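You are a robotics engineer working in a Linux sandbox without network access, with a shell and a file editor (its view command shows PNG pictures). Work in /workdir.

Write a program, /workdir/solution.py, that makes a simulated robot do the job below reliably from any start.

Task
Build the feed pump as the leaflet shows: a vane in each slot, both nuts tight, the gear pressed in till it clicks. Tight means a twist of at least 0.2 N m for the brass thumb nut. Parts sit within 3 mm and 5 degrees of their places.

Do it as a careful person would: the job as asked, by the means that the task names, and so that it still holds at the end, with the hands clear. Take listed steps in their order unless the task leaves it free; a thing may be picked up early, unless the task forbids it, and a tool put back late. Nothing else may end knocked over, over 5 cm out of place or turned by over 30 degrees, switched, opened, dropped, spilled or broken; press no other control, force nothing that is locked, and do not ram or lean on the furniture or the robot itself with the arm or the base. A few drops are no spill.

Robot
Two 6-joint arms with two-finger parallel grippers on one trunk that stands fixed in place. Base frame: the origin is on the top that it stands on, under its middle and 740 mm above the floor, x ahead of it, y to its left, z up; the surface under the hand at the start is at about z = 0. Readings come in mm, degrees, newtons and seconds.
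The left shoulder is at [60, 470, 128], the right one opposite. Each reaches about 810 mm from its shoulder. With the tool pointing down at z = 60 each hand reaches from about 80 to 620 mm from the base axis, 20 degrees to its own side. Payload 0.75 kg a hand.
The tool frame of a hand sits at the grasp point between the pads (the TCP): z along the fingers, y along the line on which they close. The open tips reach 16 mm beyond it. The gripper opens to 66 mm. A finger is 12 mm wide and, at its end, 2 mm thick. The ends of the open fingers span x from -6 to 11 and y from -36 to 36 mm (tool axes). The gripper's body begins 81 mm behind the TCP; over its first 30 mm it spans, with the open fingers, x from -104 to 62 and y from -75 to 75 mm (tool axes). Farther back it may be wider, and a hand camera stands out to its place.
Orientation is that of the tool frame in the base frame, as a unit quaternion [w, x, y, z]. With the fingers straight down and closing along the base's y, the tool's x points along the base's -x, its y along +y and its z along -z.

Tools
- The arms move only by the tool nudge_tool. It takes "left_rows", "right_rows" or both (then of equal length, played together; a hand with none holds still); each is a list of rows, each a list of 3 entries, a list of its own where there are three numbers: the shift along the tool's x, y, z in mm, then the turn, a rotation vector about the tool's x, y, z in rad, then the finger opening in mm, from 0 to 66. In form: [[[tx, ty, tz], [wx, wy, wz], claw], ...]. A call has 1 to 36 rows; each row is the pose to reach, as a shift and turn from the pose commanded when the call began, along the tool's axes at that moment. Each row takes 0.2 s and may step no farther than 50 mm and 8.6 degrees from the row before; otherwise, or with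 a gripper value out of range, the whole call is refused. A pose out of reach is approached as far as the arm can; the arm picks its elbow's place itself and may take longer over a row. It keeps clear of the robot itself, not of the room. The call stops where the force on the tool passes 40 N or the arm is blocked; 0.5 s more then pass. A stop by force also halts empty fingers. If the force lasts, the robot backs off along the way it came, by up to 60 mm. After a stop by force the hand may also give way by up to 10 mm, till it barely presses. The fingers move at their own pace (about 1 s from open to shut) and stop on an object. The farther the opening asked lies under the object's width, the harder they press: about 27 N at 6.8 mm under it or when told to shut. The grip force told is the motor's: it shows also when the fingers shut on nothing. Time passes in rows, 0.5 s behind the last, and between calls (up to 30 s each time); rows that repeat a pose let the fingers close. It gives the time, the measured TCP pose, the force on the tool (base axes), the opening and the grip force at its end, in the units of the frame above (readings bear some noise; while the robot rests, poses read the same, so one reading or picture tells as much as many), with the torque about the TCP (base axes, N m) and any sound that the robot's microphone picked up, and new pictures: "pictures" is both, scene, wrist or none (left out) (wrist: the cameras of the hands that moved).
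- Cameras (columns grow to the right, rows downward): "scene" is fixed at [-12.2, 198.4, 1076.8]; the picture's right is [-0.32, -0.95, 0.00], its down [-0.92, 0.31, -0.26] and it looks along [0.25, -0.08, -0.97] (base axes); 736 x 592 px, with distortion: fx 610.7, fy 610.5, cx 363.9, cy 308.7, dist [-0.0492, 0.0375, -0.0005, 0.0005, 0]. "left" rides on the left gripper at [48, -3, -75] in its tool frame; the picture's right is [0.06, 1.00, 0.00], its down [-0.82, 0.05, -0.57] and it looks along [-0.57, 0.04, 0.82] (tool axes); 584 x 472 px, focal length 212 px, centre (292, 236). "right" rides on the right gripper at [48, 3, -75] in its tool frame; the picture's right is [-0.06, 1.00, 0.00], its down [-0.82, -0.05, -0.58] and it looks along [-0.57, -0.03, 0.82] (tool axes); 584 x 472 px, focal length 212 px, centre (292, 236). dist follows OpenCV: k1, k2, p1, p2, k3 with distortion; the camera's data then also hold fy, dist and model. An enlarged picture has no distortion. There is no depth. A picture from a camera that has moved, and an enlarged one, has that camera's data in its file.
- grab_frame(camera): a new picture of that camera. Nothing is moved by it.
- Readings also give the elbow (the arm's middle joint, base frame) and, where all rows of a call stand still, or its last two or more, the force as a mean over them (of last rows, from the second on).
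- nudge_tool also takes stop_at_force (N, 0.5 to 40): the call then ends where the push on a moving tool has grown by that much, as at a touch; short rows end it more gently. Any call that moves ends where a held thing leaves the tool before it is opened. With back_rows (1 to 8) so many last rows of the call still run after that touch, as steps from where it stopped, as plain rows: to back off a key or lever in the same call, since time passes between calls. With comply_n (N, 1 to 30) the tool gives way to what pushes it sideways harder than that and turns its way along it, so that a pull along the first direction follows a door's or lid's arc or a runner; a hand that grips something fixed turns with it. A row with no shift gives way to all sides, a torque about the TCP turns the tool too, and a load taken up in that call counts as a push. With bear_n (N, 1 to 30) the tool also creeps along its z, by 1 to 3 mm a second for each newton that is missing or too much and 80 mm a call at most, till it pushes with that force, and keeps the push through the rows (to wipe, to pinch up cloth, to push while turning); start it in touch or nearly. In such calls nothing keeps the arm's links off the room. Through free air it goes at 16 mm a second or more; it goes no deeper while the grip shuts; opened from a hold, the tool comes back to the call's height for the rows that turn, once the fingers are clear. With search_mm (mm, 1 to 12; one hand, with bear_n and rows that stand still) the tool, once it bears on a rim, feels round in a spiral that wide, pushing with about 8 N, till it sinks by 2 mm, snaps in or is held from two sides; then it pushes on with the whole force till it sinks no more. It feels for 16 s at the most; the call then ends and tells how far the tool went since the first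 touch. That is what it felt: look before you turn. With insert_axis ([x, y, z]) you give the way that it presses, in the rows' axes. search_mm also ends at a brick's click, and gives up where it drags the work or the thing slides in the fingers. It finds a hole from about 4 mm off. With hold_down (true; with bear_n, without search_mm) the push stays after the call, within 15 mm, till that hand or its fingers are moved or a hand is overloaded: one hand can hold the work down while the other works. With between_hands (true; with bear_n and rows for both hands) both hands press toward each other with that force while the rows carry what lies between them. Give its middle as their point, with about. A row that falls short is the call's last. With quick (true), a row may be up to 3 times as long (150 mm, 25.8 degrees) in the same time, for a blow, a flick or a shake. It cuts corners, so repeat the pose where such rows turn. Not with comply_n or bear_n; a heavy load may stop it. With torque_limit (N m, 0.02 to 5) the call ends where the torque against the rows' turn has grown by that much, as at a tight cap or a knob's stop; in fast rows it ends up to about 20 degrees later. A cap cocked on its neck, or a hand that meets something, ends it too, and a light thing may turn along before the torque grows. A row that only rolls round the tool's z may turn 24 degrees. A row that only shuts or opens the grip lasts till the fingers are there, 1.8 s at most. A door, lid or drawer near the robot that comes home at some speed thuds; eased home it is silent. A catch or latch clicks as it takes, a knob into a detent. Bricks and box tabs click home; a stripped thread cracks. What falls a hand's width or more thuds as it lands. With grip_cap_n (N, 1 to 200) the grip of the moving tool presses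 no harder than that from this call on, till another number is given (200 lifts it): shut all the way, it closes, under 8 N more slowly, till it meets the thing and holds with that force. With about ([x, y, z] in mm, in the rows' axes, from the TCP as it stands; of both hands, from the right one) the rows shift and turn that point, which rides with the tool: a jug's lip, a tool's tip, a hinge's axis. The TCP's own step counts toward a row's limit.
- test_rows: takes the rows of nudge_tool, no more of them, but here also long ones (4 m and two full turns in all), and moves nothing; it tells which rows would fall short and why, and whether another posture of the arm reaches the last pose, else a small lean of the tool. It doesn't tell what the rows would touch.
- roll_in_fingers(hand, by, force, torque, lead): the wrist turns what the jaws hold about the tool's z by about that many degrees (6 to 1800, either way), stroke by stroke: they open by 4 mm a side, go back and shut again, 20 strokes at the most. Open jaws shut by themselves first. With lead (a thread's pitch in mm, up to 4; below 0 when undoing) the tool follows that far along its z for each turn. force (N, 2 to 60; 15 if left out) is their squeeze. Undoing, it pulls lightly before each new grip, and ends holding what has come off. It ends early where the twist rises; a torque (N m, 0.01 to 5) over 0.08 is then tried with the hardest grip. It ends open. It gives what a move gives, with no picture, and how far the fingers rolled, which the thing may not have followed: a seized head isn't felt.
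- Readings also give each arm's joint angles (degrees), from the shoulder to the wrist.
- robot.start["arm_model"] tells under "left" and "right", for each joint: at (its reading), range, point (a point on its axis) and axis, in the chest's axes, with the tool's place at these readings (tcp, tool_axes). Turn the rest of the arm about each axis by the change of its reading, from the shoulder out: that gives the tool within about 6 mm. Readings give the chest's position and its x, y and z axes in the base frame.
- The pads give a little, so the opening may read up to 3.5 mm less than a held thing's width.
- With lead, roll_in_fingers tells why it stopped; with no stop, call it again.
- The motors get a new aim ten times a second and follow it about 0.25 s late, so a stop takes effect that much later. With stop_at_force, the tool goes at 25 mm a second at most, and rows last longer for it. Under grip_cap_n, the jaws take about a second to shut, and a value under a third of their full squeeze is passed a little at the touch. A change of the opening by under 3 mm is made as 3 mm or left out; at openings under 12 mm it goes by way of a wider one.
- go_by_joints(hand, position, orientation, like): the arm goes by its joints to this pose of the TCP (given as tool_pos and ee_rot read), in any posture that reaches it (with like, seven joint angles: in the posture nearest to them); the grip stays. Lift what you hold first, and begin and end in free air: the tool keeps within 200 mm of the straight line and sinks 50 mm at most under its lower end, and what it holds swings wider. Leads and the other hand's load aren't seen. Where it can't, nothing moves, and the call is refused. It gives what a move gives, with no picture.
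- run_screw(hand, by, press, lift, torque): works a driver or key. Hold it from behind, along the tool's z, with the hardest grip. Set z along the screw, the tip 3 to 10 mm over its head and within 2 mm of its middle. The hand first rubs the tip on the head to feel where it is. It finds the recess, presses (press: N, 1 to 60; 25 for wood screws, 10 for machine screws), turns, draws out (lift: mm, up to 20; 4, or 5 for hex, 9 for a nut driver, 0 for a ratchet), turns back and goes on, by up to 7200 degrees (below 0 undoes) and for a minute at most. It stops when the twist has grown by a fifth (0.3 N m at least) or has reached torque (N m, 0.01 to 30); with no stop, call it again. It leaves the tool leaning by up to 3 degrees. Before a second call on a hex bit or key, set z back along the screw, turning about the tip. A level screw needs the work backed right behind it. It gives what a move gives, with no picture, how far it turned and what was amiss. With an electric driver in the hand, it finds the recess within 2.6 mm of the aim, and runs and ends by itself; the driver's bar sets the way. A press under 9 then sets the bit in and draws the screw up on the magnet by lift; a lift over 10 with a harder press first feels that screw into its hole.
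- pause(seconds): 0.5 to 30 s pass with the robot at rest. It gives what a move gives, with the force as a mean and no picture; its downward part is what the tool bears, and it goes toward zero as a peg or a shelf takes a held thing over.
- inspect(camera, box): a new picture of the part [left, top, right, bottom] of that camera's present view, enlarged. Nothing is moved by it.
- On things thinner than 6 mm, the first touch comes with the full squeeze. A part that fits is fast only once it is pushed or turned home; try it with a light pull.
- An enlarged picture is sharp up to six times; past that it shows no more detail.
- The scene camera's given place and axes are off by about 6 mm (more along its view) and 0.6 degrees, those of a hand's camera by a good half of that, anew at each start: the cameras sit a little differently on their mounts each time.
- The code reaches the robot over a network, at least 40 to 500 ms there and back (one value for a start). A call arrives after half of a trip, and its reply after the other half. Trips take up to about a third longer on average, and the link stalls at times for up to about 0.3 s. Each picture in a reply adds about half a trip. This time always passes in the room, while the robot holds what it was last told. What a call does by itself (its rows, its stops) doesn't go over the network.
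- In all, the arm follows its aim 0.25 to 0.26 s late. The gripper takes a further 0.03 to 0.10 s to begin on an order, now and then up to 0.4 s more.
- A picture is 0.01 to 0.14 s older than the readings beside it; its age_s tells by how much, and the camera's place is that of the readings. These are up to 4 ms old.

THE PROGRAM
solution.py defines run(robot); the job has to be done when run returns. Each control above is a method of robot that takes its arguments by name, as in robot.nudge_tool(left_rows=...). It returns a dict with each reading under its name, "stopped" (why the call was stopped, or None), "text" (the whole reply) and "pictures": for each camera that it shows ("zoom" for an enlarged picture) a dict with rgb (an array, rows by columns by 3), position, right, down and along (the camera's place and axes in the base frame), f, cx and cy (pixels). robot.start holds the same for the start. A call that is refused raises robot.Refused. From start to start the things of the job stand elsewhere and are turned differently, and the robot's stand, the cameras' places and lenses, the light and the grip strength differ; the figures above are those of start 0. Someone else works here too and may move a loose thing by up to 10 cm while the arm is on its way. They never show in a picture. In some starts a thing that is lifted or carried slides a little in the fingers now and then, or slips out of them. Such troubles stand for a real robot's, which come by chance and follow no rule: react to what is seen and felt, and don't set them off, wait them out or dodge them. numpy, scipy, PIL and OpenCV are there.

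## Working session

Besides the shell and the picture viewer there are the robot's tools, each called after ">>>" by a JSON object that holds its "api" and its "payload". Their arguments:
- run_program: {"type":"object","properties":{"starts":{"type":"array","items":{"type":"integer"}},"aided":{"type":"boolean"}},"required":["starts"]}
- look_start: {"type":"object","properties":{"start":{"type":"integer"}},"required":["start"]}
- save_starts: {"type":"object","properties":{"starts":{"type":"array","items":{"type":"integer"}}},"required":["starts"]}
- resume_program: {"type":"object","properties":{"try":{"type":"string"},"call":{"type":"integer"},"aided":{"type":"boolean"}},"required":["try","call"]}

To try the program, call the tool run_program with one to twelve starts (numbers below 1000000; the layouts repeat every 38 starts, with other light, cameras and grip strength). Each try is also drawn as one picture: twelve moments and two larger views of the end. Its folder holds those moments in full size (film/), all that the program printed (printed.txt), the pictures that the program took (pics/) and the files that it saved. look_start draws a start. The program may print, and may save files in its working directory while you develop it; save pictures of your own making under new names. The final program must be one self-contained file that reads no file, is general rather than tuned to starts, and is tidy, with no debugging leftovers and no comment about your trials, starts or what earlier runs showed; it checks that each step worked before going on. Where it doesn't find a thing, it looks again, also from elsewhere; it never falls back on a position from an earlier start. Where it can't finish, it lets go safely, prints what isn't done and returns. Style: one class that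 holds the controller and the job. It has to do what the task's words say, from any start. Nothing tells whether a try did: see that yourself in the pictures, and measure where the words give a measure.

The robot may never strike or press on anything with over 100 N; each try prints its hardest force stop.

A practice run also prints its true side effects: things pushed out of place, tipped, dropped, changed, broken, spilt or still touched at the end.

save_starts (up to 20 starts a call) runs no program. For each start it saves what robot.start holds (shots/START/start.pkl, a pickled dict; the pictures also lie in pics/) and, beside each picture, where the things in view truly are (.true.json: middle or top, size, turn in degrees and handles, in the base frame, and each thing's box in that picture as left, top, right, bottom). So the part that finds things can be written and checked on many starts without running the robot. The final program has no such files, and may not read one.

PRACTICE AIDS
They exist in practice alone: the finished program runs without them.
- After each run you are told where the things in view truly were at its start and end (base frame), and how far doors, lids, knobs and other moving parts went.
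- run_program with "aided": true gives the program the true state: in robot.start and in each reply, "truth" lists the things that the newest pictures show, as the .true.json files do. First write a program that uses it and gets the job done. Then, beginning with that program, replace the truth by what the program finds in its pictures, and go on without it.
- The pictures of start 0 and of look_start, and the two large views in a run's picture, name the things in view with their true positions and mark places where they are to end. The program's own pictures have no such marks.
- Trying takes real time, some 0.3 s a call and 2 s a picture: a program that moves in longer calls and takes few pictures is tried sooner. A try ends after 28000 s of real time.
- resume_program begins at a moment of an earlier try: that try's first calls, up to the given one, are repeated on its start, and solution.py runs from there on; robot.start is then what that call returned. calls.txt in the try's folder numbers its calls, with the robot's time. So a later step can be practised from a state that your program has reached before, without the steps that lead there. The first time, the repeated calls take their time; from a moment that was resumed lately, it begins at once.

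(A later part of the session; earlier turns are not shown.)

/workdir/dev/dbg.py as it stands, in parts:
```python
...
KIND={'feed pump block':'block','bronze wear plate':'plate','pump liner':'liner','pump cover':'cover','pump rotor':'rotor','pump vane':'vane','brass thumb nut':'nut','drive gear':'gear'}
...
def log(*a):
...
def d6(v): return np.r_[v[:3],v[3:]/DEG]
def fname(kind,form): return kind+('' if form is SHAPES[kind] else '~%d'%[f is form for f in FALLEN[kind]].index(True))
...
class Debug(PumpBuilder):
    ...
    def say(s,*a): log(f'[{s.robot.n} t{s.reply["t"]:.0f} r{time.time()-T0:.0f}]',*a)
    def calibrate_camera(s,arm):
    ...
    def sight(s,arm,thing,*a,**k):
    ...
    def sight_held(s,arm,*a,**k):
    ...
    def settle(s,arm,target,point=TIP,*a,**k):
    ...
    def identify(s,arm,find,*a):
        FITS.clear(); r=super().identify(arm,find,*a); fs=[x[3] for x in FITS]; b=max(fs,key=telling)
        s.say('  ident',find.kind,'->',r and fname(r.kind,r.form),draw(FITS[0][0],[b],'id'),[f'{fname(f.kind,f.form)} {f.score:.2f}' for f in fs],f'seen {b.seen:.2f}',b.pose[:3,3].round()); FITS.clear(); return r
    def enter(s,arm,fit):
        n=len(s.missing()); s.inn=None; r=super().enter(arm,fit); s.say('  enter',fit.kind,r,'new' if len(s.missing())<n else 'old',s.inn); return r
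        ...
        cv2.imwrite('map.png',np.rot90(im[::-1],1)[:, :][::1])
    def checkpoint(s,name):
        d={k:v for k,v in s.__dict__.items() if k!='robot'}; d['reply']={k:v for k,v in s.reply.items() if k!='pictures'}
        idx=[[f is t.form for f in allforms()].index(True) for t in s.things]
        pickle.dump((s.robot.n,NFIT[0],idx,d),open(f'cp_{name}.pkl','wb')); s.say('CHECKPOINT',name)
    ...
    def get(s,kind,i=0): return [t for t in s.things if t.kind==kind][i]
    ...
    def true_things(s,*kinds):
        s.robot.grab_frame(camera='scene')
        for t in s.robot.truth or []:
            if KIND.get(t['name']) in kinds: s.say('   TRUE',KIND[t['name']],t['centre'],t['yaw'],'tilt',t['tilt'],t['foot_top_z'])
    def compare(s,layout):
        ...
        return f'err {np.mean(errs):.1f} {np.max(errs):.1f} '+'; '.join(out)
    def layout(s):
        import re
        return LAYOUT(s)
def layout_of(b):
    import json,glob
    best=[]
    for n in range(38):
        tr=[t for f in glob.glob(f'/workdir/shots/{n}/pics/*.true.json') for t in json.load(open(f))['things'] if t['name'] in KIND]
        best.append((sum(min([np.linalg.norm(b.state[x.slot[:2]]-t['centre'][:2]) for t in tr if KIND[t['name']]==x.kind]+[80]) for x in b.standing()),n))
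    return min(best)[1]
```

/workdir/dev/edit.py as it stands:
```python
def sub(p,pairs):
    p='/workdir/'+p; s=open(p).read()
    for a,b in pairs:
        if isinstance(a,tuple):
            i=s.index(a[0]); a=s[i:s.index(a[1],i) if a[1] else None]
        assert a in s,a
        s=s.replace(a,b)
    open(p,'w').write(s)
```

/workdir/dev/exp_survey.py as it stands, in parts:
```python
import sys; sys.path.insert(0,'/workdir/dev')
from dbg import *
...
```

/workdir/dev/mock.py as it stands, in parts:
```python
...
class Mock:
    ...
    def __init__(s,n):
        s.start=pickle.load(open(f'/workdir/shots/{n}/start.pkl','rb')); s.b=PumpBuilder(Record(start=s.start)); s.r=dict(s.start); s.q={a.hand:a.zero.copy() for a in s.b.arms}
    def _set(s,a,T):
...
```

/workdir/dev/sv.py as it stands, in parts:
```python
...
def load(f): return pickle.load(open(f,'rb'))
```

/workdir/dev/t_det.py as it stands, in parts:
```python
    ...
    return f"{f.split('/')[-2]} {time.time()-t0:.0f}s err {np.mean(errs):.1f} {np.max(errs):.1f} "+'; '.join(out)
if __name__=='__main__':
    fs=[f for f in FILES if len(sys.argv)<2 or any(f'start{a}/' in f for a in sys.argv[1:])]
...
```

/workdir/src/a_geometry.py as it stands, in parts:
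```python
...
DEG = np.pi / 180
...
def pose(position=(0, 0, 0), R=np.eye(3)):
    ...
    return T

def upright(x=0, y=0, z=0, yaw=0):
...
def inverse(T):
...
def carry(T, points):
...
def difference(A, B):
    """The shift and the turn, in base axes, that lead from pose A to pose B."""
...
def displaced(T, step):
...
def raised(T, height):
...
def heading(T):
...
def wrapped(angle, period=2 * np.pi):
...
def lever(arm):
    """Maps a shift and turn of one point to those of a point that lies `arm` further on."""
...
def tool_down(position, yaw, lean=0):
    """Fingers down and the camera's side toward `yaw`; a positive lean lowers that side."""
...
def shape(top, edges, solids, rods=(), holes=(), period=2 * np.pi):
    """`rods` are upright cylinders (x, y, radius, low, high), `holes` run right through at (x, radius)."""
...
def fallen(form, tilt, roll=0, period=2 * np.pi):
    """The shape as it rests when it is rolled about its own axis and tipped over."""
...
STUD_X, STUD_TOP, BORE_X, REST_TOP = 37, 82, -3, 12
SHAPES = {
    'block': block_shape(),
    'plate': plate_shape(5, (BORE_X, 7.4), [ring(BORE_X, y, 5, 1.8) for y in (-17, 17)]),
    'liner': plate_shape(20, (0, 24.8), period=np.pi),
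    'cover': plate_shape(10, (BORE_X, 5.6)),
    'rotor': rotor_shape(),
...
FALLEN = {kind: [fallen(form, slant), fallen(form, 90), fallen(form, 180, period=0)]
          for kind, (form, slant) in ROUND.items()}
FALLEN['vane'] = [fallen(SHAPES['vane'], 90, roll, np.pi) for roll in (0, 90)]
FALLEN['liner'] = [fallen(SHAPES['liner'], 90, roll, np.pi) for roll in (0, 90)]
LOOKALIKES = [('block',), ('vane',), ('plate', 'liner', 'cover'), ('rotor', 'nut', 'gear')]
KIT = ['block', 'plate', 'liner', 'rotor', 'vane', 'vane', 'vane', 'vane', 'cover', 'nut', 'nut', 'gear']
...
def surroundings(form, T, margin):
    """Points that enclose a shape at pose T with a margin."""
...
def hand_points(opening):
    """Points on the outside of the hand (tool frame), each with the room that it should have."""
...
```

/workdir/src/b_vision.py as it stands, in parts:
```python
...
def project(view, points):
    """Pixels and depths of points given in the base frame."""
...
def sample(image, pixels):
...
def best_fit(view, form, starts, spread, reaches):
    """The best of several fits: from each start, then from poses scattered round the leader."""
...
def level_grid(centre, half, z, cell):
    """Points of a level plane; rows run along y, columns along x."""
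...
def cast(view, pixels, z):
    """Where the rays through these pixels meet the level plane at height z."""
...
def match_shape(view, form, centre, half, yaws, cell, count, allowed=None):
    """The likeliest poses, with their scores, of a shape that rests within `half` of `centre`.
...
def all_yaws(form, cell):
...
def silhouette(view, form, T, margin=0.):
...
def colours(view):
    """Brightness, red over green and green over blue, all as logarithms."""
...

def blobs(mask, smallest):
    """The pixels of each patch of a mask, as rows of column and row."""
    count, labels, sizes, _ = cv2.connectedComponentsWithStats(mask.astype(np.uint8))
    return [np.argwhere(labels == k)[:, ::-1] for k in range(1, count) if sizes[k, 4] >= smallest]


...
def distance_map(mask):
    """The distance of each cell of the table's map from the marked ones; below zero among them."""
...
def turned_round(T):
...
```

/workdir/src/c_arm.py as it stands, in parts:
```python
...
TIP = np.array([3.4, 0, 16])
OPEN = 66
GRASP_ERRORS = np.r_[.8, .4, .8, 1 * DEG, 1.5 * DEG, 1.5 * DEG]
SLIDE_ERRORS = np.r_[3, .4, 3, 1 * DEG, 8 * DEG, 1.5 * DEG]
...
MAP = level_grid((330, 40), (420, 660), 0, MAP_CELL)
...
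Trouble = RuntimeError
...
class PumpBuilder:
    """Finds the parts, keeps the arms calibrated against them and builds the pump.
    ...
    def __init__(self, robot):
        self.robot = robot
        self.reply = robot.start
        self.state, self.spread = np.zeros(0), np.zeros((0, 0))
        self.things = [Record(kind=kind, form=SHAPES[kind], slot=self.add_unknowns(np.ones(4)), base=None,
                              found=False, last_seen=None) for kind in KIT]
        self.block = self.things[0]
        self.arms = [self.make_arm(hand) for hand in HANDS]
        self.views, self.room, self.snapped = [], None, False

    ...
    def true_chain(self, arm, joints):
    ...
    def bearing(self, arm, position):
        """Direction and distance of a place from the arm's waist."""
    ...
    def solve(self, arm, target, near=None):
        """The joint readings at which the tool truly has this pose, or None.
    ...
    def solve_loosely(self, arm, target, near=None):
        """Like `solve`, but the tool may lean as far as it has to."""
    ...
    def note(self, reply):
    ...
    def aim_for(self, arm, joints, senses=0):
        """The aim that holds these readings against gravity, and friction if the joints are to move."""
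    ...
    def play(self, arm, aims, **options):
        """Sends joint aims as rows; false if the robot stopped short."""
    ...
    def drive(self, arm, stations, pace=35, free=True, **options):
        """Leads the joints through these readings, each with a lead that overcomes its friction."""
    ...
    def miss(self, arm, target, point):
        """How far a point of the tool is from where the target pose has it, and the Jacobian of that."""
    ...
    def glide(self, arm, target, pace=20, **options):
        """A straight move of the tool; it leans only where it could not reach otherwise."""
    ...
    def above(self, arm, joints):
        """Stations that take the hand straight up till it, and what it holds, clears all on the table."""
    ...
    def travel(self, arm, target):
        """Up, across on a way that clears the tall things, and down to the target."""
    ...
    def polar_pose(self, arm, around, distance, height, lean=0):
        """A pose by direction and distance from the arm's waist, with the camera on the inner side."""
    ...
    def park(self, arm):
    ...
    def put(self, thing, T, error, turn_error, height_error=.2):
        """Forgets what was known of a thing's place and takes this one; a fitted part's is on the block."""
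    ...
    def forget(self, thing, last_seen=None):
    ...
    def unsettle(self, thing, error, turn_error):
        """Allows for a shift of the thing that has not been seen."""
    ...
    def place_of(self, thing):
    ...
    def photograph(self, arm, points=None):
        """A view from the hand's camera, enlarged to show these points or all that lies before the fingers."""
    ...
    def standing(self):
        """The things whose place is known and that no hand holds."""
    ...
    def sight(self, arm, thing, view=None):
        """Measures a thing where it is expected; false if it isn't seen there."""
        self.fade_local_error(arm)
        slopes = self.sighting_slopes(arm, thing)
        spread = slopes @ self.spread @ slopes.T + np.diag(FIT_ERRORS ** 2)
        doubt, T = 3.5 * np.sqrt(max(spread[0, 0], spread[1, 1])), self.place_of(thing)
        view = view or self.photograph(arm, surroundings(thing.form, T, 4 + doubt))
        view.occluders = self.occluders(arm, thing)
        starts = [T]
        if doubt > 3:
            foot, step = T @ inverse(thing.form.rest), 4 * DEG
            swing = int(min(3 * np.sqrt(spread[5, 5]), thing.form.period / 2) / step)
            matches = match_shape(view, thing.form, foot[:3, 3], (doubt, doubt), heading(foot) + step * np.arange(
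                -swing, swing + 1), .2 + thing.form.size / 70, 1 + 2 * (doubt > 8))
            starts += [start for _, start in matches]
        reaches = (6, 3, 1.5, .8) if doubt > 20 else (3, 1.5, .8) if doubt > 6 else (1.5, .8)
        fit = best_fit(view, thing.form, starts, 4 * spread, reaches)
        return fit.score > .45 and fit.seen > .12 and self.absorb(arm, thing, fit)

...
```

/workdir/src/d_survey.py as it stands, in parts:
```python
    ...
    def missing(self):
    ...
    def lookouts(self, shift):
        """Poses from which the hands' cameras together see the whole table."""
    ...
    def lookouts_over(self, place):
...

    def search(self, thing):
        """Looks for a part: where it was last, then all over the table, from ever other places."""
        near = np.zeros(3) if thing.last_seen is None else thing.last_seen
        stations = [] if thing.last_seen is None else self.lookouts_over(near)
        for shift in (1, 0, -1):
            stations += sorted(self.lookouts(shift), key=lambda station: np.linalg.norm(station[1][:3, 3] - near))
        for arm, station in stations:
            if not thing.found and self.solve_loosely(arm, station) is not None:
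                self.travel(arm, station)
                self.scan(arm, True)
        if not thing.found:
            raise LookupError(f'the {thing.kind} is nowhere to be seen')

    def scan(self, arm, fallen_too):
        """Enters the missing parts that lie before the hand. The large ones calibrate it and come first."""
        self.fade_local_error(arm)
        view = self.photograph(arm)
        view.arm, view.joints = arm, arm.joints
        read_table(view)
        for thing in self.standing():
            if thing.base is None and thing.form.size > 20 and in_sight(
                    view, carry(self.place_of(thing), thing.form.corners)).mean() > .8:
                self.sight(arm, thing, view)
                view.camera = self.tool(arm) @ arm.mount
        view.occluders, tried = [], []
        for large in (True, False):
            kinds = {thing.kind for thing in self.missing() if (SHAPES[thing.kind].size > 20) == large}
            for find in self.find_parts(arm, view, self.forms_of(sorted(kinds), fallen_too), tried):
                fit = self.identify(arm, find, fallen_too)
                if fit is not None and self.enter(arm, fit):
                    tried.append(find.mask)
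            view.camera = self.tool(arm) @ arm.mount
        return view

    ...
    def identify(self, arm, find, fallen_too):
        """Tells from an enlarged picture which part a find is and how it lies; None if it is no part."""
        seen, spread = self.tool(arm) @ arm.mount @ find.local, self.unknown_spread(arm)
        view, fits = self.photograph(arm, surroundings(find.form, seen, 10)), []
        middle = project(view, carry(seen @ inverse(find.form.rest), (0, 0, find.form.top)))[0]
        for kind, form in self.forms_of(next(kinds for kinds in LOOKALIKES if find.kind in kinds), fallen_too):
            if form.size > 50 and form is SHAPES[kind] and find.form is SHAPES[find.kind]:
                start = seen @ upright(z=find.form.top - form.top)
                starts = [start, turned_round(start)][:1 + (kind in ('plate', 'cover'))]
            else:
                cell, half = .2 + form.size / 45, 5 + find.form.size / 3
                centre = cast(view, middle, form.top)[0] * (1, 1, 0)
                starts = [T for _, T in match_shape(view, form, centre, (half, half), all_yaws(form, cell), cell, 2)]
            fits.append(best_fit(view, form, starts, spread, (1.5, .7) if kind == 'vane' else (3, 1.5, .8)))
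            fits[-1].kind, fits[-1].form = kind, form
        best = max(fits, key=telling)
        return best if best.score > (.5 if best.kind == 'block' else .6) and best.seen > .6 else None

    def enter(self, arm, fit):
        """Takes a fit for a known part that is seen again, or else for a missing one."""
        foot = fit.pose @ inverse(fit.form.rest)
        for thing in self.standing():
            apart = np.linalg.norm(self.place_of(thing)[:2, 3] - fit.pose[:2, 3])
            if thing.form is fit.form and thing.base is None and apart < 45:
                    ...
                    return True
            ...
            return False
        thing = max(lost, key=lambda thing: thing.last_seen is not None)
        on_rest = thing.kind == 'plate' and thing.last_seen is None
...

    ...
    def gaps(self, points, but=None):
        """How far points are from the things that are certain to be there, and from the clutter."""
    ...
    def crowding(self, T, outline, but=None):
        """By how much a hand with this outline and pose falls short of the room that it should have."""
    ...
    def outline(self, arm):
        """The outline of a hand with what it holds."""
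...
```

View /tmp/m.png

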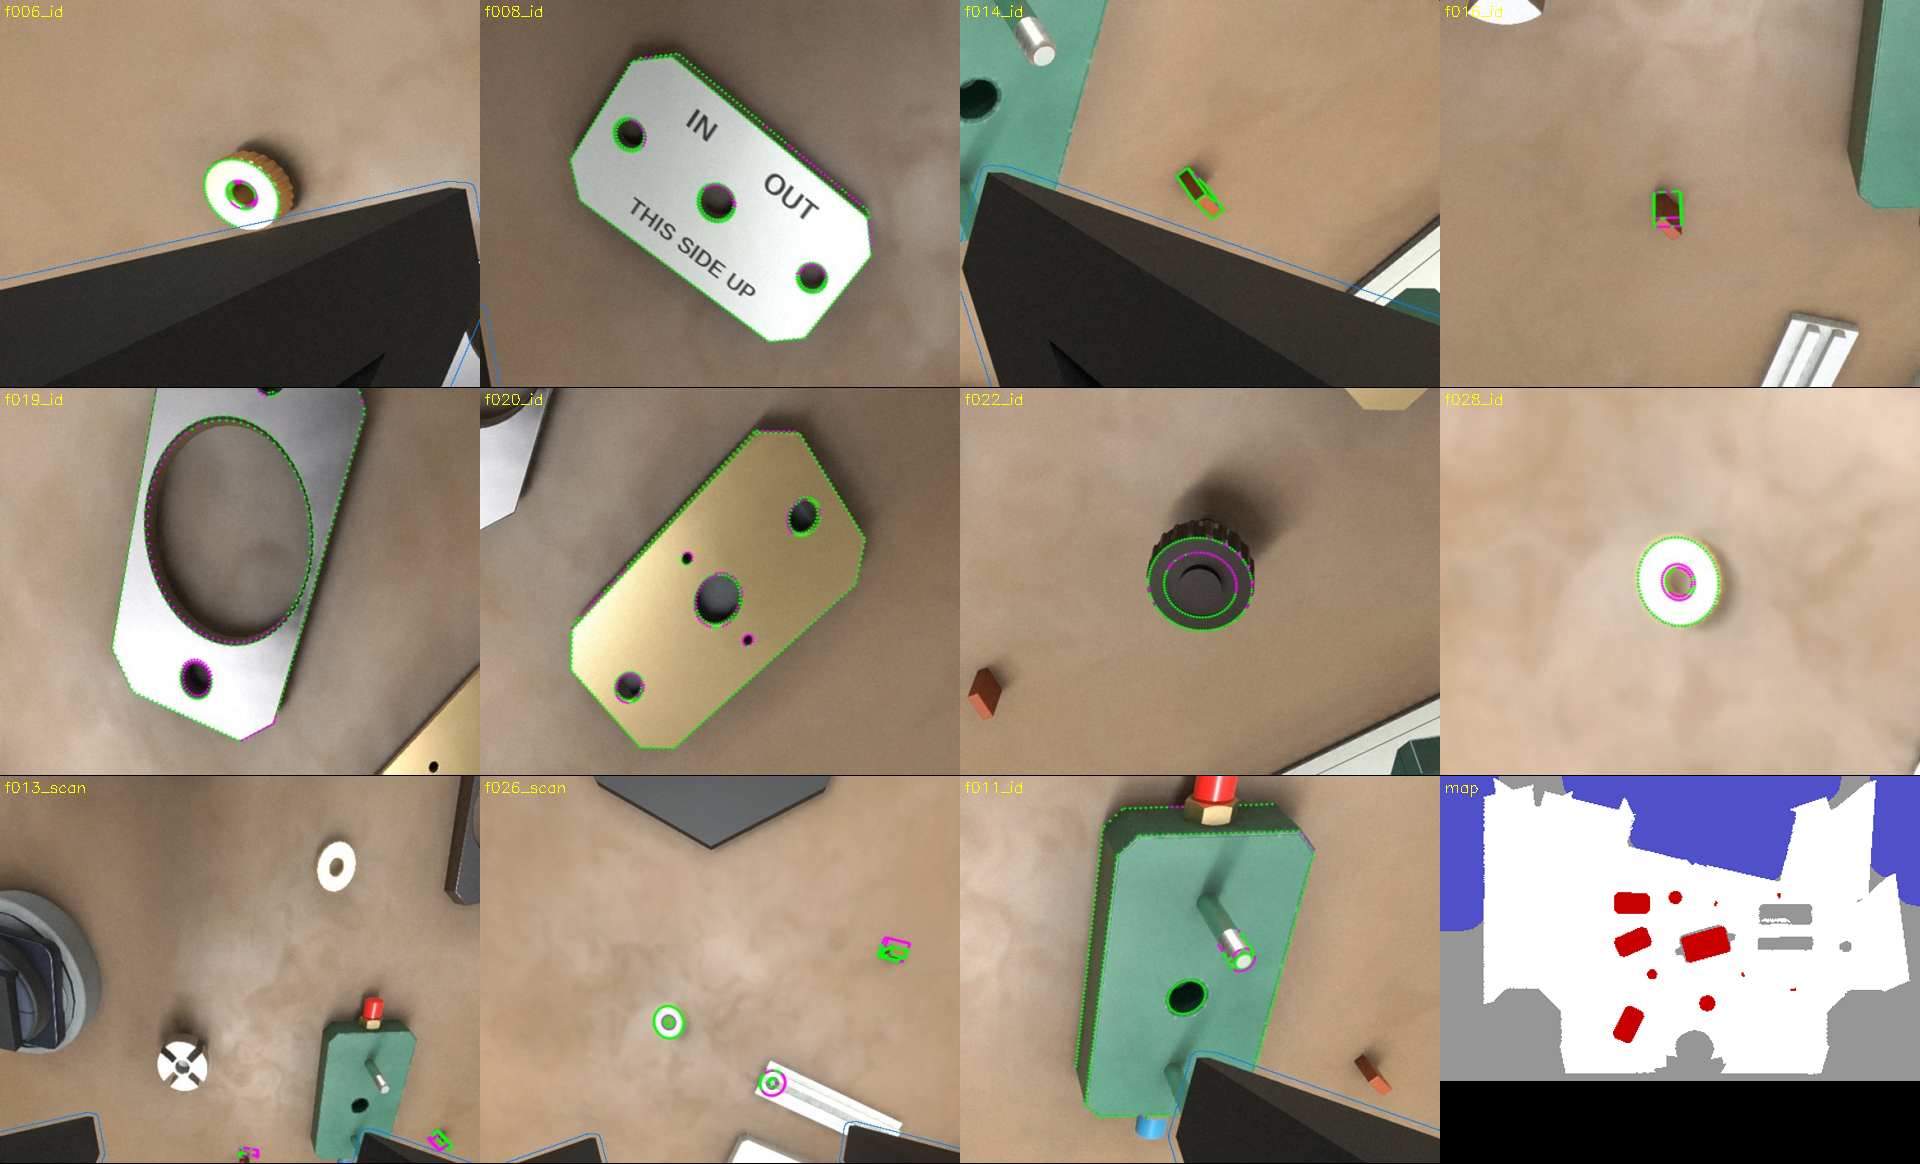

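```bash
cd /workdir; python - <<'E'
import sys; sys.path.insert(0,'/workdir/dev')
from edit import sub
sub('src/a_geometry.py',[("FALLEN['liner'] = [fallen(SHAPES['liner'], 90, roll, np.pi) for roll in (0, 90)]\n",""),
("LOOKALIKES = [",'''
# How a part is held: the height of the fingertips on it, their shift along the tool's x, the headings of the tool.
# How it goes in: its foot's height on the block, the heights above that at which it enters and at which it
# comes to rest, the height of what is under the fingertips, the headings that suit, and how far to let go.
BOTH_WAYS, QUARTERS, ALL_ROUND = (np.arange(0, 360, step) * DEG for step in (180, 90, 30))
HANDLING = {kind: Record(**dict(zip(('tips', 'shift', 'grips', 'seat', 'entry', 'landing', 'floor', 'headings',
                                     'release'), values))) for kind, values in {
    'plate': (-2, -3, BOTH_WAYS, 32, 50, 0, 33, [0], 10),
    'liner': (7, -3, BOTH_WAYS, 37, 45, 0, 32, BOTH_WAYS, 10),
    'rotor': (29, 0, QUARTERS + 45 * DEG, 17, 20, 0, 57, QUARTERS, 6),
    'vane': (11.5, 0, BOTH_WAYS, 37, 19, 0, 57, BOTH_WAYS, 4),
    'cover': (1.8, -3, BOTH_WAYS, 57, 25, 0, 32, [0], 10),
    'nut': (4, 2.5, ALL_ROUND, 67, 15, 7.3, 67, ALL_ROUND, 10),
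    'gear': (31, 0, ALL_ROUND, 42.5, 24.5, 1, 67, ALL_ROUND, 8),
}.items()}
MIDDLES = {'rotor': 30, 'vane': 9.45, 'nut': 10.5, 'gear': 35.5}
SLOT_RADIUS, THREAD_PITCH = 14.8, 1.25
LOOKALIKES = [''')])
sub('src/b_vision.py',[("def blobs(",'''def red_overlap(view, form, T):
    """How well the shape's silhouette and the red patch that it touches cover each other, from 0 to 1."""
    redness, inside = colours(view)[..., 1], silhouette(view, form, T)
    near = silhouette(view, form, T, 12) & (view.free > 0)
    if not (near & ~inside).any():
        return 0
    red = near & (redness > np.median(redness[near & ~inside]) + .17)
    labels = cv2.connectedComponents(red.astype(np.uint8))[1]
    red &= np.isin(labels, labels[inside])
    return (red & inside).sum() / max(1, (red | inside & near).sum())


def blobs(''')])
sub('src/d_survey.py',[
(("            if form.size > 50 and form is SHAPES[kind]","    def enter("),'''            if form.size > 50:
                start = seen @ upright(z=find.form.top - form.top)
                starts = [start, turned_round(start)][:1 + (kind in ('plate', 'cover'))]
                tries = [best_fit(view, form, [T], spread, (5, 2.5, 1.2, .8)) for T in starts]
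            else:
                cell, centre = .2 + form.size / 45, cast(view, middle, form.top)[0] * (1, 1, 0)
                matches = match_shape(view, form, centre, (13, 13), all_yaws(form, cell), cell, 1 + 2 * (kind == 'vane'))
                tries = [best_fit(view, form, [T], spread, (1.5, .7)) for _, T in matches]
            for fit in tries:
                fit.kind, fit.form = kind, form
                fit.score *= min(1, red_overlap(view, form, fit.pose) / .8) if kind == 'vane' else 1
            fits += tries
        best = max(fits, key=lambda fit: fit.score * fit.seen ** .25)
        return best if best.score > .52 and best.seen > .6 else None

'''),
(("        near = np.zeros(3) if","    def scan("),'''        near = np.zeros(3) if thing.last_seen is None else thing.last_seen
        for shift in (0, 1, -1):
            stations = sorted(self.lookouts(shift), key=lambda station: np.linalg.norm(station[1][:3, 3] - near))
            for arm, station in self.lookouts_over(near) * (thing.last_seen is not None) + stations:
                if not thing.found and self.solve_loosely(arm, station) is not None:
                    self.travel(arm, station)
                    self.scan(arm, True)
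            if thing.found:
                return
            for other in self.standing():
                if other.base is None and any({other.kind, thing.kind} <= set(kinds) for kinds in LOOKALIKES):
                    self.forget(other)
        raise LookupError(f'the {thing.kind} is nowhere to be seen')

'''),
("thing = max(lost, key=lambda thing: thing.last_seen is not None)","thing = lost[0]"),
("    def search(self, thing):\n        \"\"\"Looks for a part: where it was last, then all over the table, from ever other places.\"\"\"\n",
 "    def search(self, thing):\n        \"\"\"Looks for a part where it was last, then all over the table. Failing that, it doubts the lookalikes.\"\"\"\n"),
])
sub('src/c_arm.py',[
("        return fit.score > .45 and fit.seen > .12","""        if thing.kind == 'vane' and thing.base is None:
            fit.score *= min(1, red_overlap(view, thing.form, fit.pose) / .7)
        return fit.score > .45 and fit.seen > .12"""),
("found=False, last_seen=None)","found=False, last_seen=None, moves=0)"),
])
E
cat > src/e_plan.py <<'E'

    # ------------------------------------------------------------ planning a move

    def pose_cost(self, arm, T, opening, thing, rise):
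        """What speaks against a pose of the hand from which it must also be able to rise."""
        key = (arm.hand, round(opening), rise, *T[:3, 3].round(), *T[:3, :3].round(2).ravel())
        if key not in self.costs:
            joints = self.solve(arm, T) if self.bearing(arm, T[:3, 3])[1] < 720 else None
            if joints is None or self.solve(arm, raised(T, rise), joints) is None:
                self.costs[key] = np.inf
            else:
                lean = np.arccos(np.clip(-T[2, 2], -1, 1)) / DEG
                self.costs[key] = self.crowding(T, hand_points(opening), thing) + lean / 12 + joints[5] ** 2 / 5
        return self.costs[key]

    @staticmethod
    def grasp_poses(kind, T):
        """Poses of the hand on a part that lies at pose T, each with its heading and lean."""
        handling, tilt = HANDLING[kind], np.arccos(np.clip(T[2, 2], -1, 1))
        if tilt < 15 * DEG:
            point, tips = carry(T, (0, 0, handling.tips)), pose((handling.shift, 0, 0) - TIP)
            headings, leans = heading(T) + handling.grips, (0, -10, 10, -20, 20)
        else:
            point, tips = carry(T, (0, 0, MIDDLES[kind])), pose((0, 0, 4) - TIP)
            headings = ALL_ROUND if tilt > 165 * DEG else np.arctan2(T[1, 2], T[0, 2]) + BOTH_WAYS
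            leans = (-41, -38, -28, -14, 0, 14, 28, 38, 46, 49)
        floor = -.5 if carry(T, SHAPES[kind].corners)[:, 2].max() < 7 else 1.5
        for yaw in headings:
            for lean in np.array(leans) * DEG:
                tool = tool_down(point, yaw, lean) @ tips
                yield raised(tool, max(0, floor - carry(tool, TIP_CORNERS)[:, 2].min())), yaw, lean

    def picks(self, thing, T):
        """The ways to pick up a part that lies at pose T, the best first."""
        picks = []
        for tool, yaw, lean in self.grasp_poses(thing.kind, T):
            grip = inverse(tool) @ T
            width = np.ptp(carry(grip, SHAPES[thing.kind].corners)[:, 1])
            slant = np.arctan2(T[:2, 2] @ (np.cos(yaw), np.sin(yaw)), T[2, 2])
            for arm in self.arms:
                cost, opening = min((self.pose_cost(arm, tool, opening, thing, 25) + extra, opening) for opening, extra
                                    in ((min(width + 16, OPEN), 0), (min(width + 8, OPEN), 1.5)))
                if cost < np.inf:
                    picks.append(Record(cost=cost, arm=arm, grip=grip, width=width, opening=opening, lean=lean,
                                        slant=wrapped(slant, np.pi if thing.kind == 'vane' else 2 * np.pi)))
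        return sorted(picks, key=lambda pick: pick.cost)

    @staticmethod
    def release_height(kind, grip):
        """How far above its seat a part is let go, so that the fingertips stay off what is there."""
        handling, tips = HANDLING[kind], carry(inverse(grip), TIP_CORNERS)[:, 2].min()
        return max(handling.landing, handling.floor + .8 - handling.seat - tips)

    def seat_cost(self, thing, pick, seat):
        handling, low = HANDLING[thing.kind], self.release_height(thing.kind, pick.grip)
        T = raised(seat, low) @ inverse(pick.grip)
        cost = self.pose_cost(pick.arm, T, pick.width + handling.release, thing, round(handling.entry + 12 - low))
        if thing.kind == 'nut' and cost < np.inf:
            cost += self.turning_cost(pick.arm, thing, raised(seat, low), heading(T))
        return cost

    @staticmethod
    def nut_grasp(T, yaw):
        return tool_down(carry(T, (0, 0, 5.5)), yaw) @ pose((-.9, 0, -TIP[2]))

    def turning_cost(self, arm, nut, T, yaw):
        return max(self.pose_cost(arm, self.nut_grasp(T, yaw + back * DEG), 40, nut, 20) for back in (0, 50, 100))

    def direct_plan(self, thing, T, seats):
        """The best way to take an upright part from pose T straight to one of its seats, or None."""
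        plans = [Record(cost=pick.cost + self.seat_cost(thing, pick, self.place_of(anchor) @ seat), pick=pick,
                        anchor=anchor, seat=seat, spot=None) for pick in self.picks(thing, T) for anchor, seat in seats]
        return min((plan for plan in plans if plan.cost < np.inf), key=lambda plan: plan.cost, default=None)

    def free_spots(self, thing, arm, wanted):
        """Places within the arm's reach to set a part down, with up to `wanted` mm of room round them."""
        grid, block = MAP[::4, ::4].reshape(-1, 3), self.place_of(self.block)[:3, 3]
        room = np.min([self.gaps(grid + (0, 0, z), thing) for z in (4, 33)], axis=(0, 1))
        reach = {other.hand: np.linalg.norm(grid[:, :2] - other.points[0, :2], axis=1) for other in self.arms}
        nearest = min(self.bearing(other, block)[1] for other in self.arms)
        builder = np.min([reach[other.hand] for other in self.arms
                          if self.bearing(other, block)[1] <= max(nearest, 500)], axis=0)
        apart = np.linalg.norm(grid - block, axis=1)
        merit = np.minimum(room, wanted) - .03 * apart - .3 * np.maximum(130 - apart, 0)
        merit -= .4 * sum(np.maximum(np.abs(distance - 380) - 130, 0) for distance in (reach[arm.hand], builder))
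        usable = (room > SHAPES[thing.kind].size + 8) & (grid[:, 0] > 20) & (self.block.found | (apart > 230))
        spots = []
        while usable.any() and len(spots) < 8:
            spots.append(grid[np.where(usable, merit, -np.inf).argmax()])
            usable &= np.linalg.norm(grid - spots[-1], axis=1) > 35
        return spots

    def set_downs(self, thing, pick, turn, spot):
        """Costs and poses for setting a part down at a spot after tilting the hand by `turn`, the best first."""
        options = []
        for yaw in ALL_ROUND:
            T = tool_down((0, 0, 0), yaw, pick.lean + turn) @ pick.grip
            points = carry(T, SHAPES[thing.kind].corners)
            T = pose(spot - np.r_[points.mean(0)[:2], points[:, 2].min()]) @ T
            options.append((self.pose_cost(pick.arm, T @ inverse(pick.grip), pick.width + 10, thing, 25), T))
        return sorted((option for option in options if option[0] < np.inf), key=lambda option: option[0])

    @staticmethod
    def rightings(pick):
        """The tilts of the hand that stand the part up or, if it is upside down, lay it on its side."""
        turns = [-pick.slant] if abs(pick.slant) < 100 * DEG else [np.pi / 2, -np.pi / 2]
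        return [turn for turn in turns if -44.5 * DEG < pick.lean + turn < 52.5 * DEG]

    def cost_from(self, thing, T, seats):
        """What it will cost to go on with a part that lies at pose T."""
        if abs(T[2, 2]) > .96 and (T[2, 2] > 0 or thing.kind == 'vane'):
            plan = self.direct_plan(thing, upright(*T[:2, 3], 0, heading(T)), seats)
            return 25 if plan is None else plan.cost
        return 25 + min([pick.cost for pick in self.picks(thing, T) if self.rightings(pick)] + [50])

    def detour_plan(self, thing, seats):
        """The best way to move a part to where, and how, it can be taken further, or None."""
        T, plans = self.place_of(thing), []
        picks, tipped = self.picks(thing, T), thing.form is not SHAPES[thing.kind]
        for arm in self.arms:
            own = [pick for pick in picks if pick.arm is arm]
            moves = [(pick, turn) for pick in own for turn in self.rightings(pick)][:4] if tipped else []
            moves += [(pick, 0) for lean in {pick.lean for pick in own if abs(pick.lean) < 21 * DEG}
                      for pick in [pick for pick in own if pick.lean == lean][:1 + (thing.form.size > 50)]]
            for spot in self.free_spots(thing, arm, 110 if tipped else thing.form.size + 45) if moves else ():
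                options = [(pick.cost + cost + 15 * (tipped and not turn), pick, place) for pick, turn in moves
                           for cost, place in self.set_downs(thing, pick, turn, spot)[:3]]
                for cost, pick, place in sorted(options, key=lambda option: option[0])[:1 if thing.form.period == 0 else 3]:
                    if cost + 3 < min([plan.cost for plan in plans] + [np.inf]) - 4:
                        plans.append(Record(cost=cost + self.cost_from(thing, place, seats), pick=pick, spot=place))
        return min(plans, key=lambda plan: plan.cost, default=None)

    def plan(self, things, seats):
        """The best next move for any of these like parts: to a seat if possible, else to a better place."""
        self.costs = {}
        plans = [(self.direct_plan(thing, self.place_of(thing), seats), thing)
                 for thing in things if thing.form is SHAPES[thing.kind]]
        options = [(plan.cost, plan, thing) for plan, thing in plans if plan]
        if min([option[0] for option in options] + [np.inf]) > 13:
            plans = [(self.detour_plan(thing, seats), thing) for thing in things]
            options += [(plan.cost + 6 + 8 * thing.moves, plan, thing) for plan, thing in plans if plan]
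        if not options:
            for thing in things:
                self.forget(thing)
            raise Trouble(f'there is no way to take the {things[0].kind}')
        return min(options, key=lambda option: option[0])[1:]
E
cat > src/f_job.py <<'E'

    # ------------------------------------------------------------ handling

    def confirm(self, arm, thing):
        """Sights a thing, or gives it up for lost."""
        if not self.sight(arm, thing):
            self.unsettle(thing, 4, 8 * DEG)
            if not self.sight(arm, thing):
                self.forget(thing)
                raise Trouble(f'the {thing.kind} is not where it was')

    def look_at_block(self, arm, height, roll):
        """Takes the empty hand over the block; false if there is no room for that."""
        place = self.place_of(self.block)[:3, 3]
        around, distance = self.bearing(arm, place)
        for back in (0, 40, 80):
            T = self.polar_pose(arm, around, distance - back, height) @ upright(yaw=roll)
            if self.solve_loosely(arm, T) is not None and self.crowding(T, hand_points(OPEN)) < 1:
                self.travel(arm, T)
                return True
        return False

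    def study_block(self, arm):
        """Views from several sides calibrate the arm where it is to build."""
        if self.look_at_block(arm, 185, 0):
            self.confirm(arm, self.block)
        for roll in (-110, 0, 110):
            if self.look_at_block(arm, 128, roll * DEG):
                self.sight(arm, self.block)
        arm.knows_block = True

    def pick(self, thing, pick):
        arm = pick.arm

        def grasp(height=0):
            return raised(self.place_of(thing) @ inverse(pick.grip), height)

        clear = 9 + carry(self.place_of(thing), thing.form.corners)[:, 2].max() - carry(grasp(), TIP_CORNERS)[:, 2].min()
        self.unsettle(thing, 1.5, 3 * DEG)
        arm.opening = OPEN
        self.travel(arm, grasp(clear + 50))
        self.confirm(arm, thing)
        arm.opening = pick.opening
        self.glide(arm, grasp(clear), 12)
        self.confirm(arm, thing)
        self.settle(arm, grasp(clear), within=(1, 3, 1.5 * DEG))
        reached = self.glide(arm, grasp(), 6, free=False, stop_at_force=25)
        if reached:
            self.settle(arm, grasp(), within=(.8, 1, 1.2 * DEG), tries=4, free=False)
        if not reached or np.linalg.norm(self.miss(arm, grasp(), TIP)[0][:3]) > 4:
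            self.forget(thing)
            raise Trouble(f'the fingers cannot get round the {thing.kind}')
        self.set_fingers(arm, 0)
        if abs(self.width(arm) - pick.width + .8) > 2.2:
            self.set_fingers(arm, pick.opening)
            self.forget(thing)
            raise Trouble(f'the fingers missed the {thing.kind}')
        # The jaws square the part up; only its place along their faces stays as it was.
        offset = (self.tool(arm) @ pick.grip, self.place_of(thing))
        offset = difference(*(inverse(self.tool(arm)) @ T for T in offset)) * (1, 0, 1, 0, 1, 0)
        arm.held, arm.held_width = thing, self.width(arm)
        arm.grip = arm.grasped = displaced(pick.grip, offset)
        self.glide(arm, raised(self.tool(arm), 20), 8)

    def lag(self, arm, target):
        """How far the hand is held up above a target."""
        return -self.miss(arm, target, TIP)[0][2]

    def let_go(self, arm, margin):
        self.play(arm, [self.aim_for(arm, arm.joints)] * 2)
        arm.held = None
        self.set_fingers(arm, self.width(arm) + margin)

    def withdraw(self, arm):
        """Takes the hand straight up, and opens it there if it is empty."""
        stations = self.above(arm, arm.joints)
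        if stations:
            self.drive(arm, stations, 15)
        if arm.held is None and arm.opening < OPEN:
            self.set_fingers(arm, OPEN)

    def set_down(self, arm, place):
        """Lowers the held part onto the table at this pose; it will be looked for again there."""
        thing = arm.held

        def goal(height):
            points = carry(place, thing.form.corners)
            tips = carry(place @ inverse(arm.grip), TIP_CORNERS)
            return raised(place, height + max(-points[:, 2].min(), -2 - tips[:, 2].min())) @ inverse(arm.grip)

        self.travel(arm, goal(35))
        self.sight_held(arm)
        self.glide(arm, goal(9), 6, free=False, stop_at_force=20)
        self.settle(arm, goal(9), arm.grip[:3, 3], (3, 3, 1 * DEG), 2, False)
        for height in np.arange(5, -14, -2.5):
            if not self.glide(arm, goal(height), 3, free=False) or self.lag(arm, goal(height)) > 3.2:
                break
        self.let_go(arm, 12)
        thing.moves += 1
        self.forget(thing, place[:3, 3])
        self.withdraw(arm)

    def set_aside(self, arm):
        """Frees a hand that cannot go on with its part."""
        self.costs, T, thing = {}, self.tool(arm), arm.held
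        slant = np.arctan2(T[:3, 0] @ (0, 0, -1), -T[2, 2])
        pick = Record(arm=arm, grip=arm.grip, lean=slant, width=arm.held_width)
        if (T @ arm.grip)[2, 2] > .8:
            pick.lean = np.arctan2(-arm.grip[0, 2], -arm.grip[2, 2])
        options = [option for spot in self.free_spots(thing, arm, thing.form.size + 45)
                   for option in self.set_downs(thing, pick, 0, spot)[:1]]
        if not options:
            raise LookupError(f'there is no place to put the {thing.kind} down')
        self.set_down(arm, min(options, key=lambda option: option[0])[1])

    def dip(self, arm, entered):
        """Lines the held part up over the pose at which it enters, and lowers it 6 mm further.

        The shoulder alone does that where its arc is steep enough; the other joints then stay put.
        """
        foot, joints = arm.grip[:3, 3], self.solve(arm, entered(), arm.joints)
        if joints is None:
            raise Trouble('the seat is out of reach')
        T, jacobian = self.true_chain(arm, joints)
        rate = (lever(T[:3, :3] @ foot) @ jacobian)[:3, 1]
        if np.hypot(*rate[:2]) > .25 * abs(rate[2]):
            self.settle(arm, raised(entered(), 3.5), foot, free=False)
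            return self.glide(arm, raised(entered(), -6), 4, free=False)
        lift = np.eye(6)[1] / rate[2]
        self.settle(arm, self.true_chain(arm, joints + 3.5 * lift)[0], foot, free=False)
        return self.drive(arm, [arm.joints - (self.lag(arm, entered()) + 6) * lift], 4, free=False)

    def insert(self, arm, anchor, seat):
        """Lowers the held part into its seat, given on the anchor. Where it meets something it tries afresh."""
        thing, handling = arm.held, HANDLING[arm.held.kind]
        trial = 0

        def goal(height=handling.entry):
            return self.place_of(anchor) @ raised(seat, height) @ inverse(arm.grip) @ pose((trial, 0, 0))

        views = [goal(handling.entry + 40) @ pose((0, y, 0)) for y in ((-90, 90) if thing.form.size > 50 else (0,))]
        self.travel(arm, min(views, key=lambda T: self.crowding(T, self.outline(arm)) + 1000 * (
            self.solve_loosely(arm, T) is None) + self.bearing(arm, T[:3, 3])[1] / 100))
        self.confirm(arm, self.block)
        for trial in (0, 0, .9, -.9, 0, 1.8, -1.8):
            self.glide(arm, goal(handling.entry + 13), 15)
            self.sight_held(arm)
            self.sight(arm, anchor)
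            self.glide(arm, goal(handling.entry + 4.5), 6)
            self.sight(arm, anchor)
            free = self.dip(arm, goal) and self.lag(arm, goal(handling.entry - 6)) < 3.2
            low = self.release_height(thing.kind, arm.grip)
            for height in np.r_[np.arange(handling.entry - 15, low + 3, -10), low - 1.5 * (low == handling.landing)]:
                free = free and self.glide(arm, goal(height), 5, free=False) and self.lag(arm, goal(height)) < 4.5
            if free:
                self.let_go(arm, handling.release)
                return
            self.glide(arm, raised(self.tool(arm), 8), 5, free=False)
            self.unsettle(anchor, .5, 1 * DEG)
        raise Trouble(f'the {thing.kind} does not go in')

    def is_seated(self, arm, thing):
        if thing.kind != 'vane':
            return self.sight(arm, thing)
        T = self.place_of(thing)
        view = self.photograph(arm, surroundings(thing.form, T, 25))
        top = level_grid((0, 0), (4, 1), thing.form.top, 1).reshape(-1, 3)
        inside, beside = (np.median(sample(colours(view)[..., 1], project(view, carry(T, points)[None])[0]))
                          for points in (top, np.vstack([top + (0, 8, 0), top - (0, 8, 0)])))
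        return inside > beside + .2

    def check_seated(self, arm, thing):
        """Looks whether a part is in its seat, if need be from other sides."""
        self.withdraw(arm)
        for roll in (None, 0, 80 * DEG, -80 * DEG):
            if roll is None or self.look_at_block(arm, 135, roll):
                self.sight(arm, self.block)
                if self.is_seated(arm, thing):
                    return
        self.forget(thing)
        raise Trouble(f'the {thing.kind} is not in its seat')

    # ------------------------------------------------------------ the job

    def fitted(self, kind):
        return [thing for thing in self.things if thing.kind == kind and thing.base is not None]

    def seats(self, kind):
        """The empty places for a part, each as the thing to aim by and the pose on that."""
        handling, anchor = HANDLING[kind], self.block
        places = [upright(x, 0, handling.seat) for x in
                  {'rotor': [BORE_X], 'gear': [BORE_X], 'nut': [-STUD_X, STUD_X]}.get(kind, [0])]
        if kind == 'vane':
            anchor, = self.fitted('rotor')
            places = [upright(yaw=yaw) @ upright(SLOT_RADIUS, 0, 20) for yaw in QUARTERS]
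        taken = [(inverse(self.place_of(anchor)) @ self.place_of(thing))[:2, 3] for thing in self.fitted(kind)]
        return [(anchor, place @ upright(yaw=yaw)) for place in places for yaw in handling.headings
                if all(np.linalg.norm(place[:2, 3] - other) > 10 for other in taken)]

    def ready(self):
        """Empties and lifts both hands, and makes sure of the block."""
        for arm in self.arms:
            self.withdraw(arm)
            if arm.held is not None:
                self.set_aside(arm)
        if not self.block.found:
            self.search(self.block)

    def fit_part(self, kind):
        """Makes the next move with a part of this kind; true once it is in its seat."""
        for thing in self.missing():
            if not thing.found and (thing.kind == kind or thing.last_seen is not None):
                self.search(thing)
        loose = [thing for thing in self.standing() if thing.kind == kind and thing.base is None]
        plan, thing = self.plan(loose, self.seats(kind))
        arm = plan.pick.arm
        if plan.spot is None and not arm.knows_block:
            self.study_block(arm)
        self.pick(thing, plan.pick)
        if plan.spot is not None:
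            self.set_down(arm, plan.spot)
            return False
        self.insert(arm, plan.anchor, plan.seat)
        thing.base, thing.arm = self.block, arm
        seat = inverse(self.place_of(self.block)) @ self.place_of(plan.anchor) @ plan.seat
        self.put(thing, raised(seat, HANDLING[kind].landing), .5, (3 if kind == 'rotor' else .7) * DEG)
        self.check_seated(arm, thing)
        self.latest = thing
        return True

    def tighten(self):
        """Runs the nut that was put on last down its stud, till the twist rises."""
        nut, self.costs = self.latest, {}
        arm, around = nut.arm, self.bearing(nut.arm, self.place_of(nut)[:3, 3])[0]
        yaw = min(around + ALL_ROUND, key=lambda yaw: self.turning_cost(arm, nut, self.place_of(nut), yaw))
        self.travel(arm, raised(self.nut_grasp(self.place_of(nut), yaw), 30))
        self.confirm(arm, self.block)
        self.sight(arm, nut)
        arm.opening = 40
        self.glide(arm, raised(self.nut_grasp(self.place_of(nut), yaw), 14), 8)
        self.settle(arm, raised(self.nut_grasp(self.place_of(nut), yaw), 14), within=(1, 3, 1 * DEG))
        self.glide(arm, self.nut_grasp(self.place_of(nut), yaw), 5)
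        self.settle(arm, self.nut_grasp(self.place_of(nut), yaw), within=(.6, 1, .8 * DEG))
        start, stop = self.tool(arm)[2, 3], None
        while stop is None and start - self.tool(arm)[2, 3] < 10:
            stop = self.note(self.robot.roll_in_fingers(hand=arm.hand, by=900, force=15, torque=.3,
                                                        lead=THREAD_PITCH))['stopped']
        arm.opening, arm.in_step = self.width(arm), False
        self.unsettle(self.block, 1.5, 1.5 * DEG)
        self.state[nut.slot[2]] = HANDLING['nut'].seat
        self.withdraw(arm)
        self.confirm(arm, self.block)
        return stop is not None and 'torque' in stop and self.sight(arm, nut)

    def press_gear(self):
        """Pushes the gear home with the shut fingers."""
        gear, self.costs = self.latest, {}
        arm = gear.arm

        def goal(height, yaw):
            return tool_down(carry(self.place_of(gear), (0, 0, gear.form.top + height)), yaw) @ pose(-TIP)

        if not self.snapped:
            yaw = min(ALL_ROUND, key=lambda yaw: self.pose_cost(arm, goal(0, yaw), 0, gear, 30))
            self.travel(arm, goal(25, yaw))
            self.confirm(arm, self.block)
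            self.set_fingers(arm, 0)
            self.glide(arm, goal(6, yaw), 8)
            self.settle(arm, goal(6, yaw), within=(1, 2, 1.5 * DEG))
            for height in range(-2, -13, -2):
                if self.snapped or not self.glide(arm, goal(height, yaw), 3, free=False):
                    break
            self.withdraw(arm)
        return self.snapped

    def persist(self, step, *details):
        """Repeats a step, through whatever goes wrong, till it reports that it is done."""
        for _ in range(ATTEMPTS):
            try:
                self.ready()
                if step(*details):
                    return
            except (Trouble, self.robot.Refused) as trouble:
                print(f'Trying again: {trouble}')
        raise LookupError('it went wrong too often')

    def prepare(self):
        for arm in self.arms:
            self.calibrate_camera(arm)

    def finish(self):
        for arm in self.arms:
            self.park(arm)
        return True

    def steps(self):
        steps = [(f'fit the {kind}', self.fit_part, kind) for kind in KIT[1:9]]
        steps += [('put a nut on', self.fit_part, 'nut'), ('tighten the nut', self.tighten)] * 2
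        return steps + [('fit the gear', self.fit_part, 'gear'), ('press the gear in', self.press_gear)]

    def build(self):
        steps = self.steps()
        self.note(self.reply)
        try:
            self.prepare()
            self.survey()
            while steps:
                self.persist(*steps[0][1:])
                steps.pop(0)
            print('The pump is built.')
        except LookupError as failure:
            print(f'Giving up, as {failure}. Not done: ' + ', '.join(step[0] for step in steps))
        self.finish()


def run(robot):
    PumpBuilder(robot).build()
E
python - <<'E'
import sys; sys.path.insert(0,'/workdir/dev')
from edit import sub
sub('src/c_arm.py',[("OPEN = 66\n","TIP_CORNERS = np.array([(-1.5, 0, 16), (8.4, 0, 16)])\nOPEN = 66\nATTEMPTS = 12\n"),
("self.views, self.room, self.snapped = [], None, False","self.views, self.room, self.costs, self.latest, self.snapped = [], None, {}, None, False")])
sub('dev/dbg.py',[("    def checkpoint(",'''    def plan(s,things,seats):
        t0=time.time(); p,t=super().plan(things,seats); k=p.pick
        s.say('PLAN',fname(t.kind,t.form),k.arm.hand,f'cost {p.cost:.1f} pick {k.cost:.1f} lean {k.lean/DEG:.0f} open {k.opening:.0f}','from',s.place_of(t)[:3,3].round(),'direct' if p.spot is None else ('spot',p.spot[:3,3].round(),p.spot[2,2].round(2)),f'{time.time()-t0:.1f}s'); return p,t
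    def lag(s,arm,target):
        v=super().lag(arm,target); s.say('   lag',d6(s.miss(arm,target,TIP)[0])[:3].round(1),s.reply[arm.hand+'_ft_force']); return v
    def set_fingers(s,arm,opening,**k):
        r=super().set_fingers(arm,opening,**k)
        if opening==0: s.say('closed',s.width(arm))
        return r
    def is_seated(s,arm,thing):
        r=super().is_seated(arm,thing); s.say('seated',thing.kind,r); return r
    def persist(s,step,*d):
        s.count=getattr(s,'count',0)+1; s.checkpoint(f'{s.count:02d}'); s.say('STEP',step.__name__,*d)
        def wrapped_step(*d):
            try: return step(*d)
            except Exception as e: s.say('TROUBLE',repr(e)); raise
        super().persist(wrapped_step,*d)
    def survey(s):
        super().survey(); n=layout_of(s); s.say('RESULT layout',n,s.compare(n))
    def checkpoint('''),
("    def layout(s):\n        import re\n        return LAYOUT(s)\n",""),
("fs=[x[3] for x in FITS]; b=max(fs,key=telling)","fs=[x[3] for x in FITS]; b=max(fs,key=lambda f:f.score*f.seen**.25)")])
E
cat > dev/exp_full.py <<'E'
import sys; sys.path.insert(0,'/workdir/dev')
from dbg import *
def run(robot):
    b=Debug(robot)
    try: b.build()
    except Exception: log(traceback.format_exc()); raise
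    b.say('END')
E
cat > dev/t_plan.py <<'E'
"""plans the whole job on the true layouts"""
import sys,json,glob; sys.path.insert(0,'/workdir/dev'); from dbg import *
from multiprocessing import Pool
def setup(n):
    st=pickle.load(open(f'/workdir/shots/{n}/start.pkl','rb')); b=PumpBuilder(Record(start=st)); tr={}
    for f in glob.glob(f'/workdir/shots/{n}/pics/*.true.json'):
        for t in json.load(open(f))['things']: tr[t['name'],tuple(t['centre'])]=t
    clutter=np.zeros(MAP.shape[:2],bool); tall=MAP[...,0]>700
    for t in tr.values():
        T=upright(*t['centre'][:2],0,t['yaw']*DEG)
        if t['name'] in KIND:
            th=[x for x in b.missing() if x.kind==KIND[t['name']]][0]; th.found=True
            if t['tilt']>10: th.form=FALLEN['vane'][1]; T=T@upright(yaw=np.pi/2)
            b.put(th,raised(T,t['foot_top_z'][0])@th.form.rest,1,1)
        else:
            m=(np.abs(carry(inverse(T),MAP)[...,:2])<np.array(t['size'][:2])/2).all(-1); clutter|=m
            if t['name']=='leaflet': tall|=m
    b.room=Record(clutter=distance_map(clutter|tall),tall=distance_map(tall)); return b
def one(n):
    b=setup(n); out=[]; t0=time.time()
    for kind in KIT[1:]:
        s=''
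        for k in range(5):
            loose=[t for t in b.standing() if t.kind==kind and t.base is None]
            if not loose: s='-'; break
            try: p,t=b.plan(loose,b.seats(kind))
            except Trouble: s+='FAIL'; break
            s+=f'{p.pick.arm.hand[0]}{p.pick.cost:.0f}'+(f'/{p.pick.lean/DEG:.0f}°' if p.pick.lean else '')
            if p.spot is None:
                s+=f'+{p.cost-p.pick.cost:.0f}'; t.base=b.block; b.put(t,inverse(b.place_of(b.block))@b.place_of(p.anchor)@p.seat,1,1); break
            t.moves+=1; s+=f'>({p.spot[0,3]:.0f},{p.spot[1,3]:.0f})'
            if abs(p.spot[2,2])>.9: t.form=SHAPES[kind]; b.put(t,upright(*p.spot[:2,3],0,heading(p.spot)),1,1)
            else: b.put(t,upright(*p.spot[:2,3],0,np.arctan2(p.spot[1,2],p.spot[0,2]))@t.form.rest,1,1)
        out.append(kind[0].upper()+':'+s)
    return f'{n} {time.time()-t0:.0f}s '+' '.join(out)
if __name__=='__main__':
    cv2.setNumThreads(1)
    for r in Pool(2).imap(one,[int(a) for a in sys.argv[1:]] or range(38)): print(r,flush=True)
E
bash dev/build.sh; OMP_NUM_THREADS=1 python dev/t_plan.py 0 2 8 10
```

```text
0 6s P:l0+0 L:l0+0 R:r0>(102,-68)l0+1 V:l0+1 V:l0+1 V:l0+1 V:l5/-20°+3 C:l0+1 N:l0+0 N:l2/-10°+1 G:l1/10°+1
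2 10s P:l0+0 L:l0+0 R:l0+1 V:l0+1 V:r2/20°+3 V:r0>(186,4)l0+1 V:r12/-38°>(138,4)l1+1 C:l0+0 N:l0+0 N:r0>(162,16)l0+0 G:r2/20°+2
8 5s P:l1/10°+1 L:l0+1 R:r0+1 V:l0+1 V:r0+1 V:r0+1 V:r0+1 C:l1+1 N:r0+0 N:r0+0 G:r0+0
10 5s P:l1+0 L:l0+0 R:r0+1 V:r0+1 V:r0+1 V:r0+1 V:r2/-10°+2 C:l1+0 N:r0+0 N:r1/10°+1 G:l0+0
```

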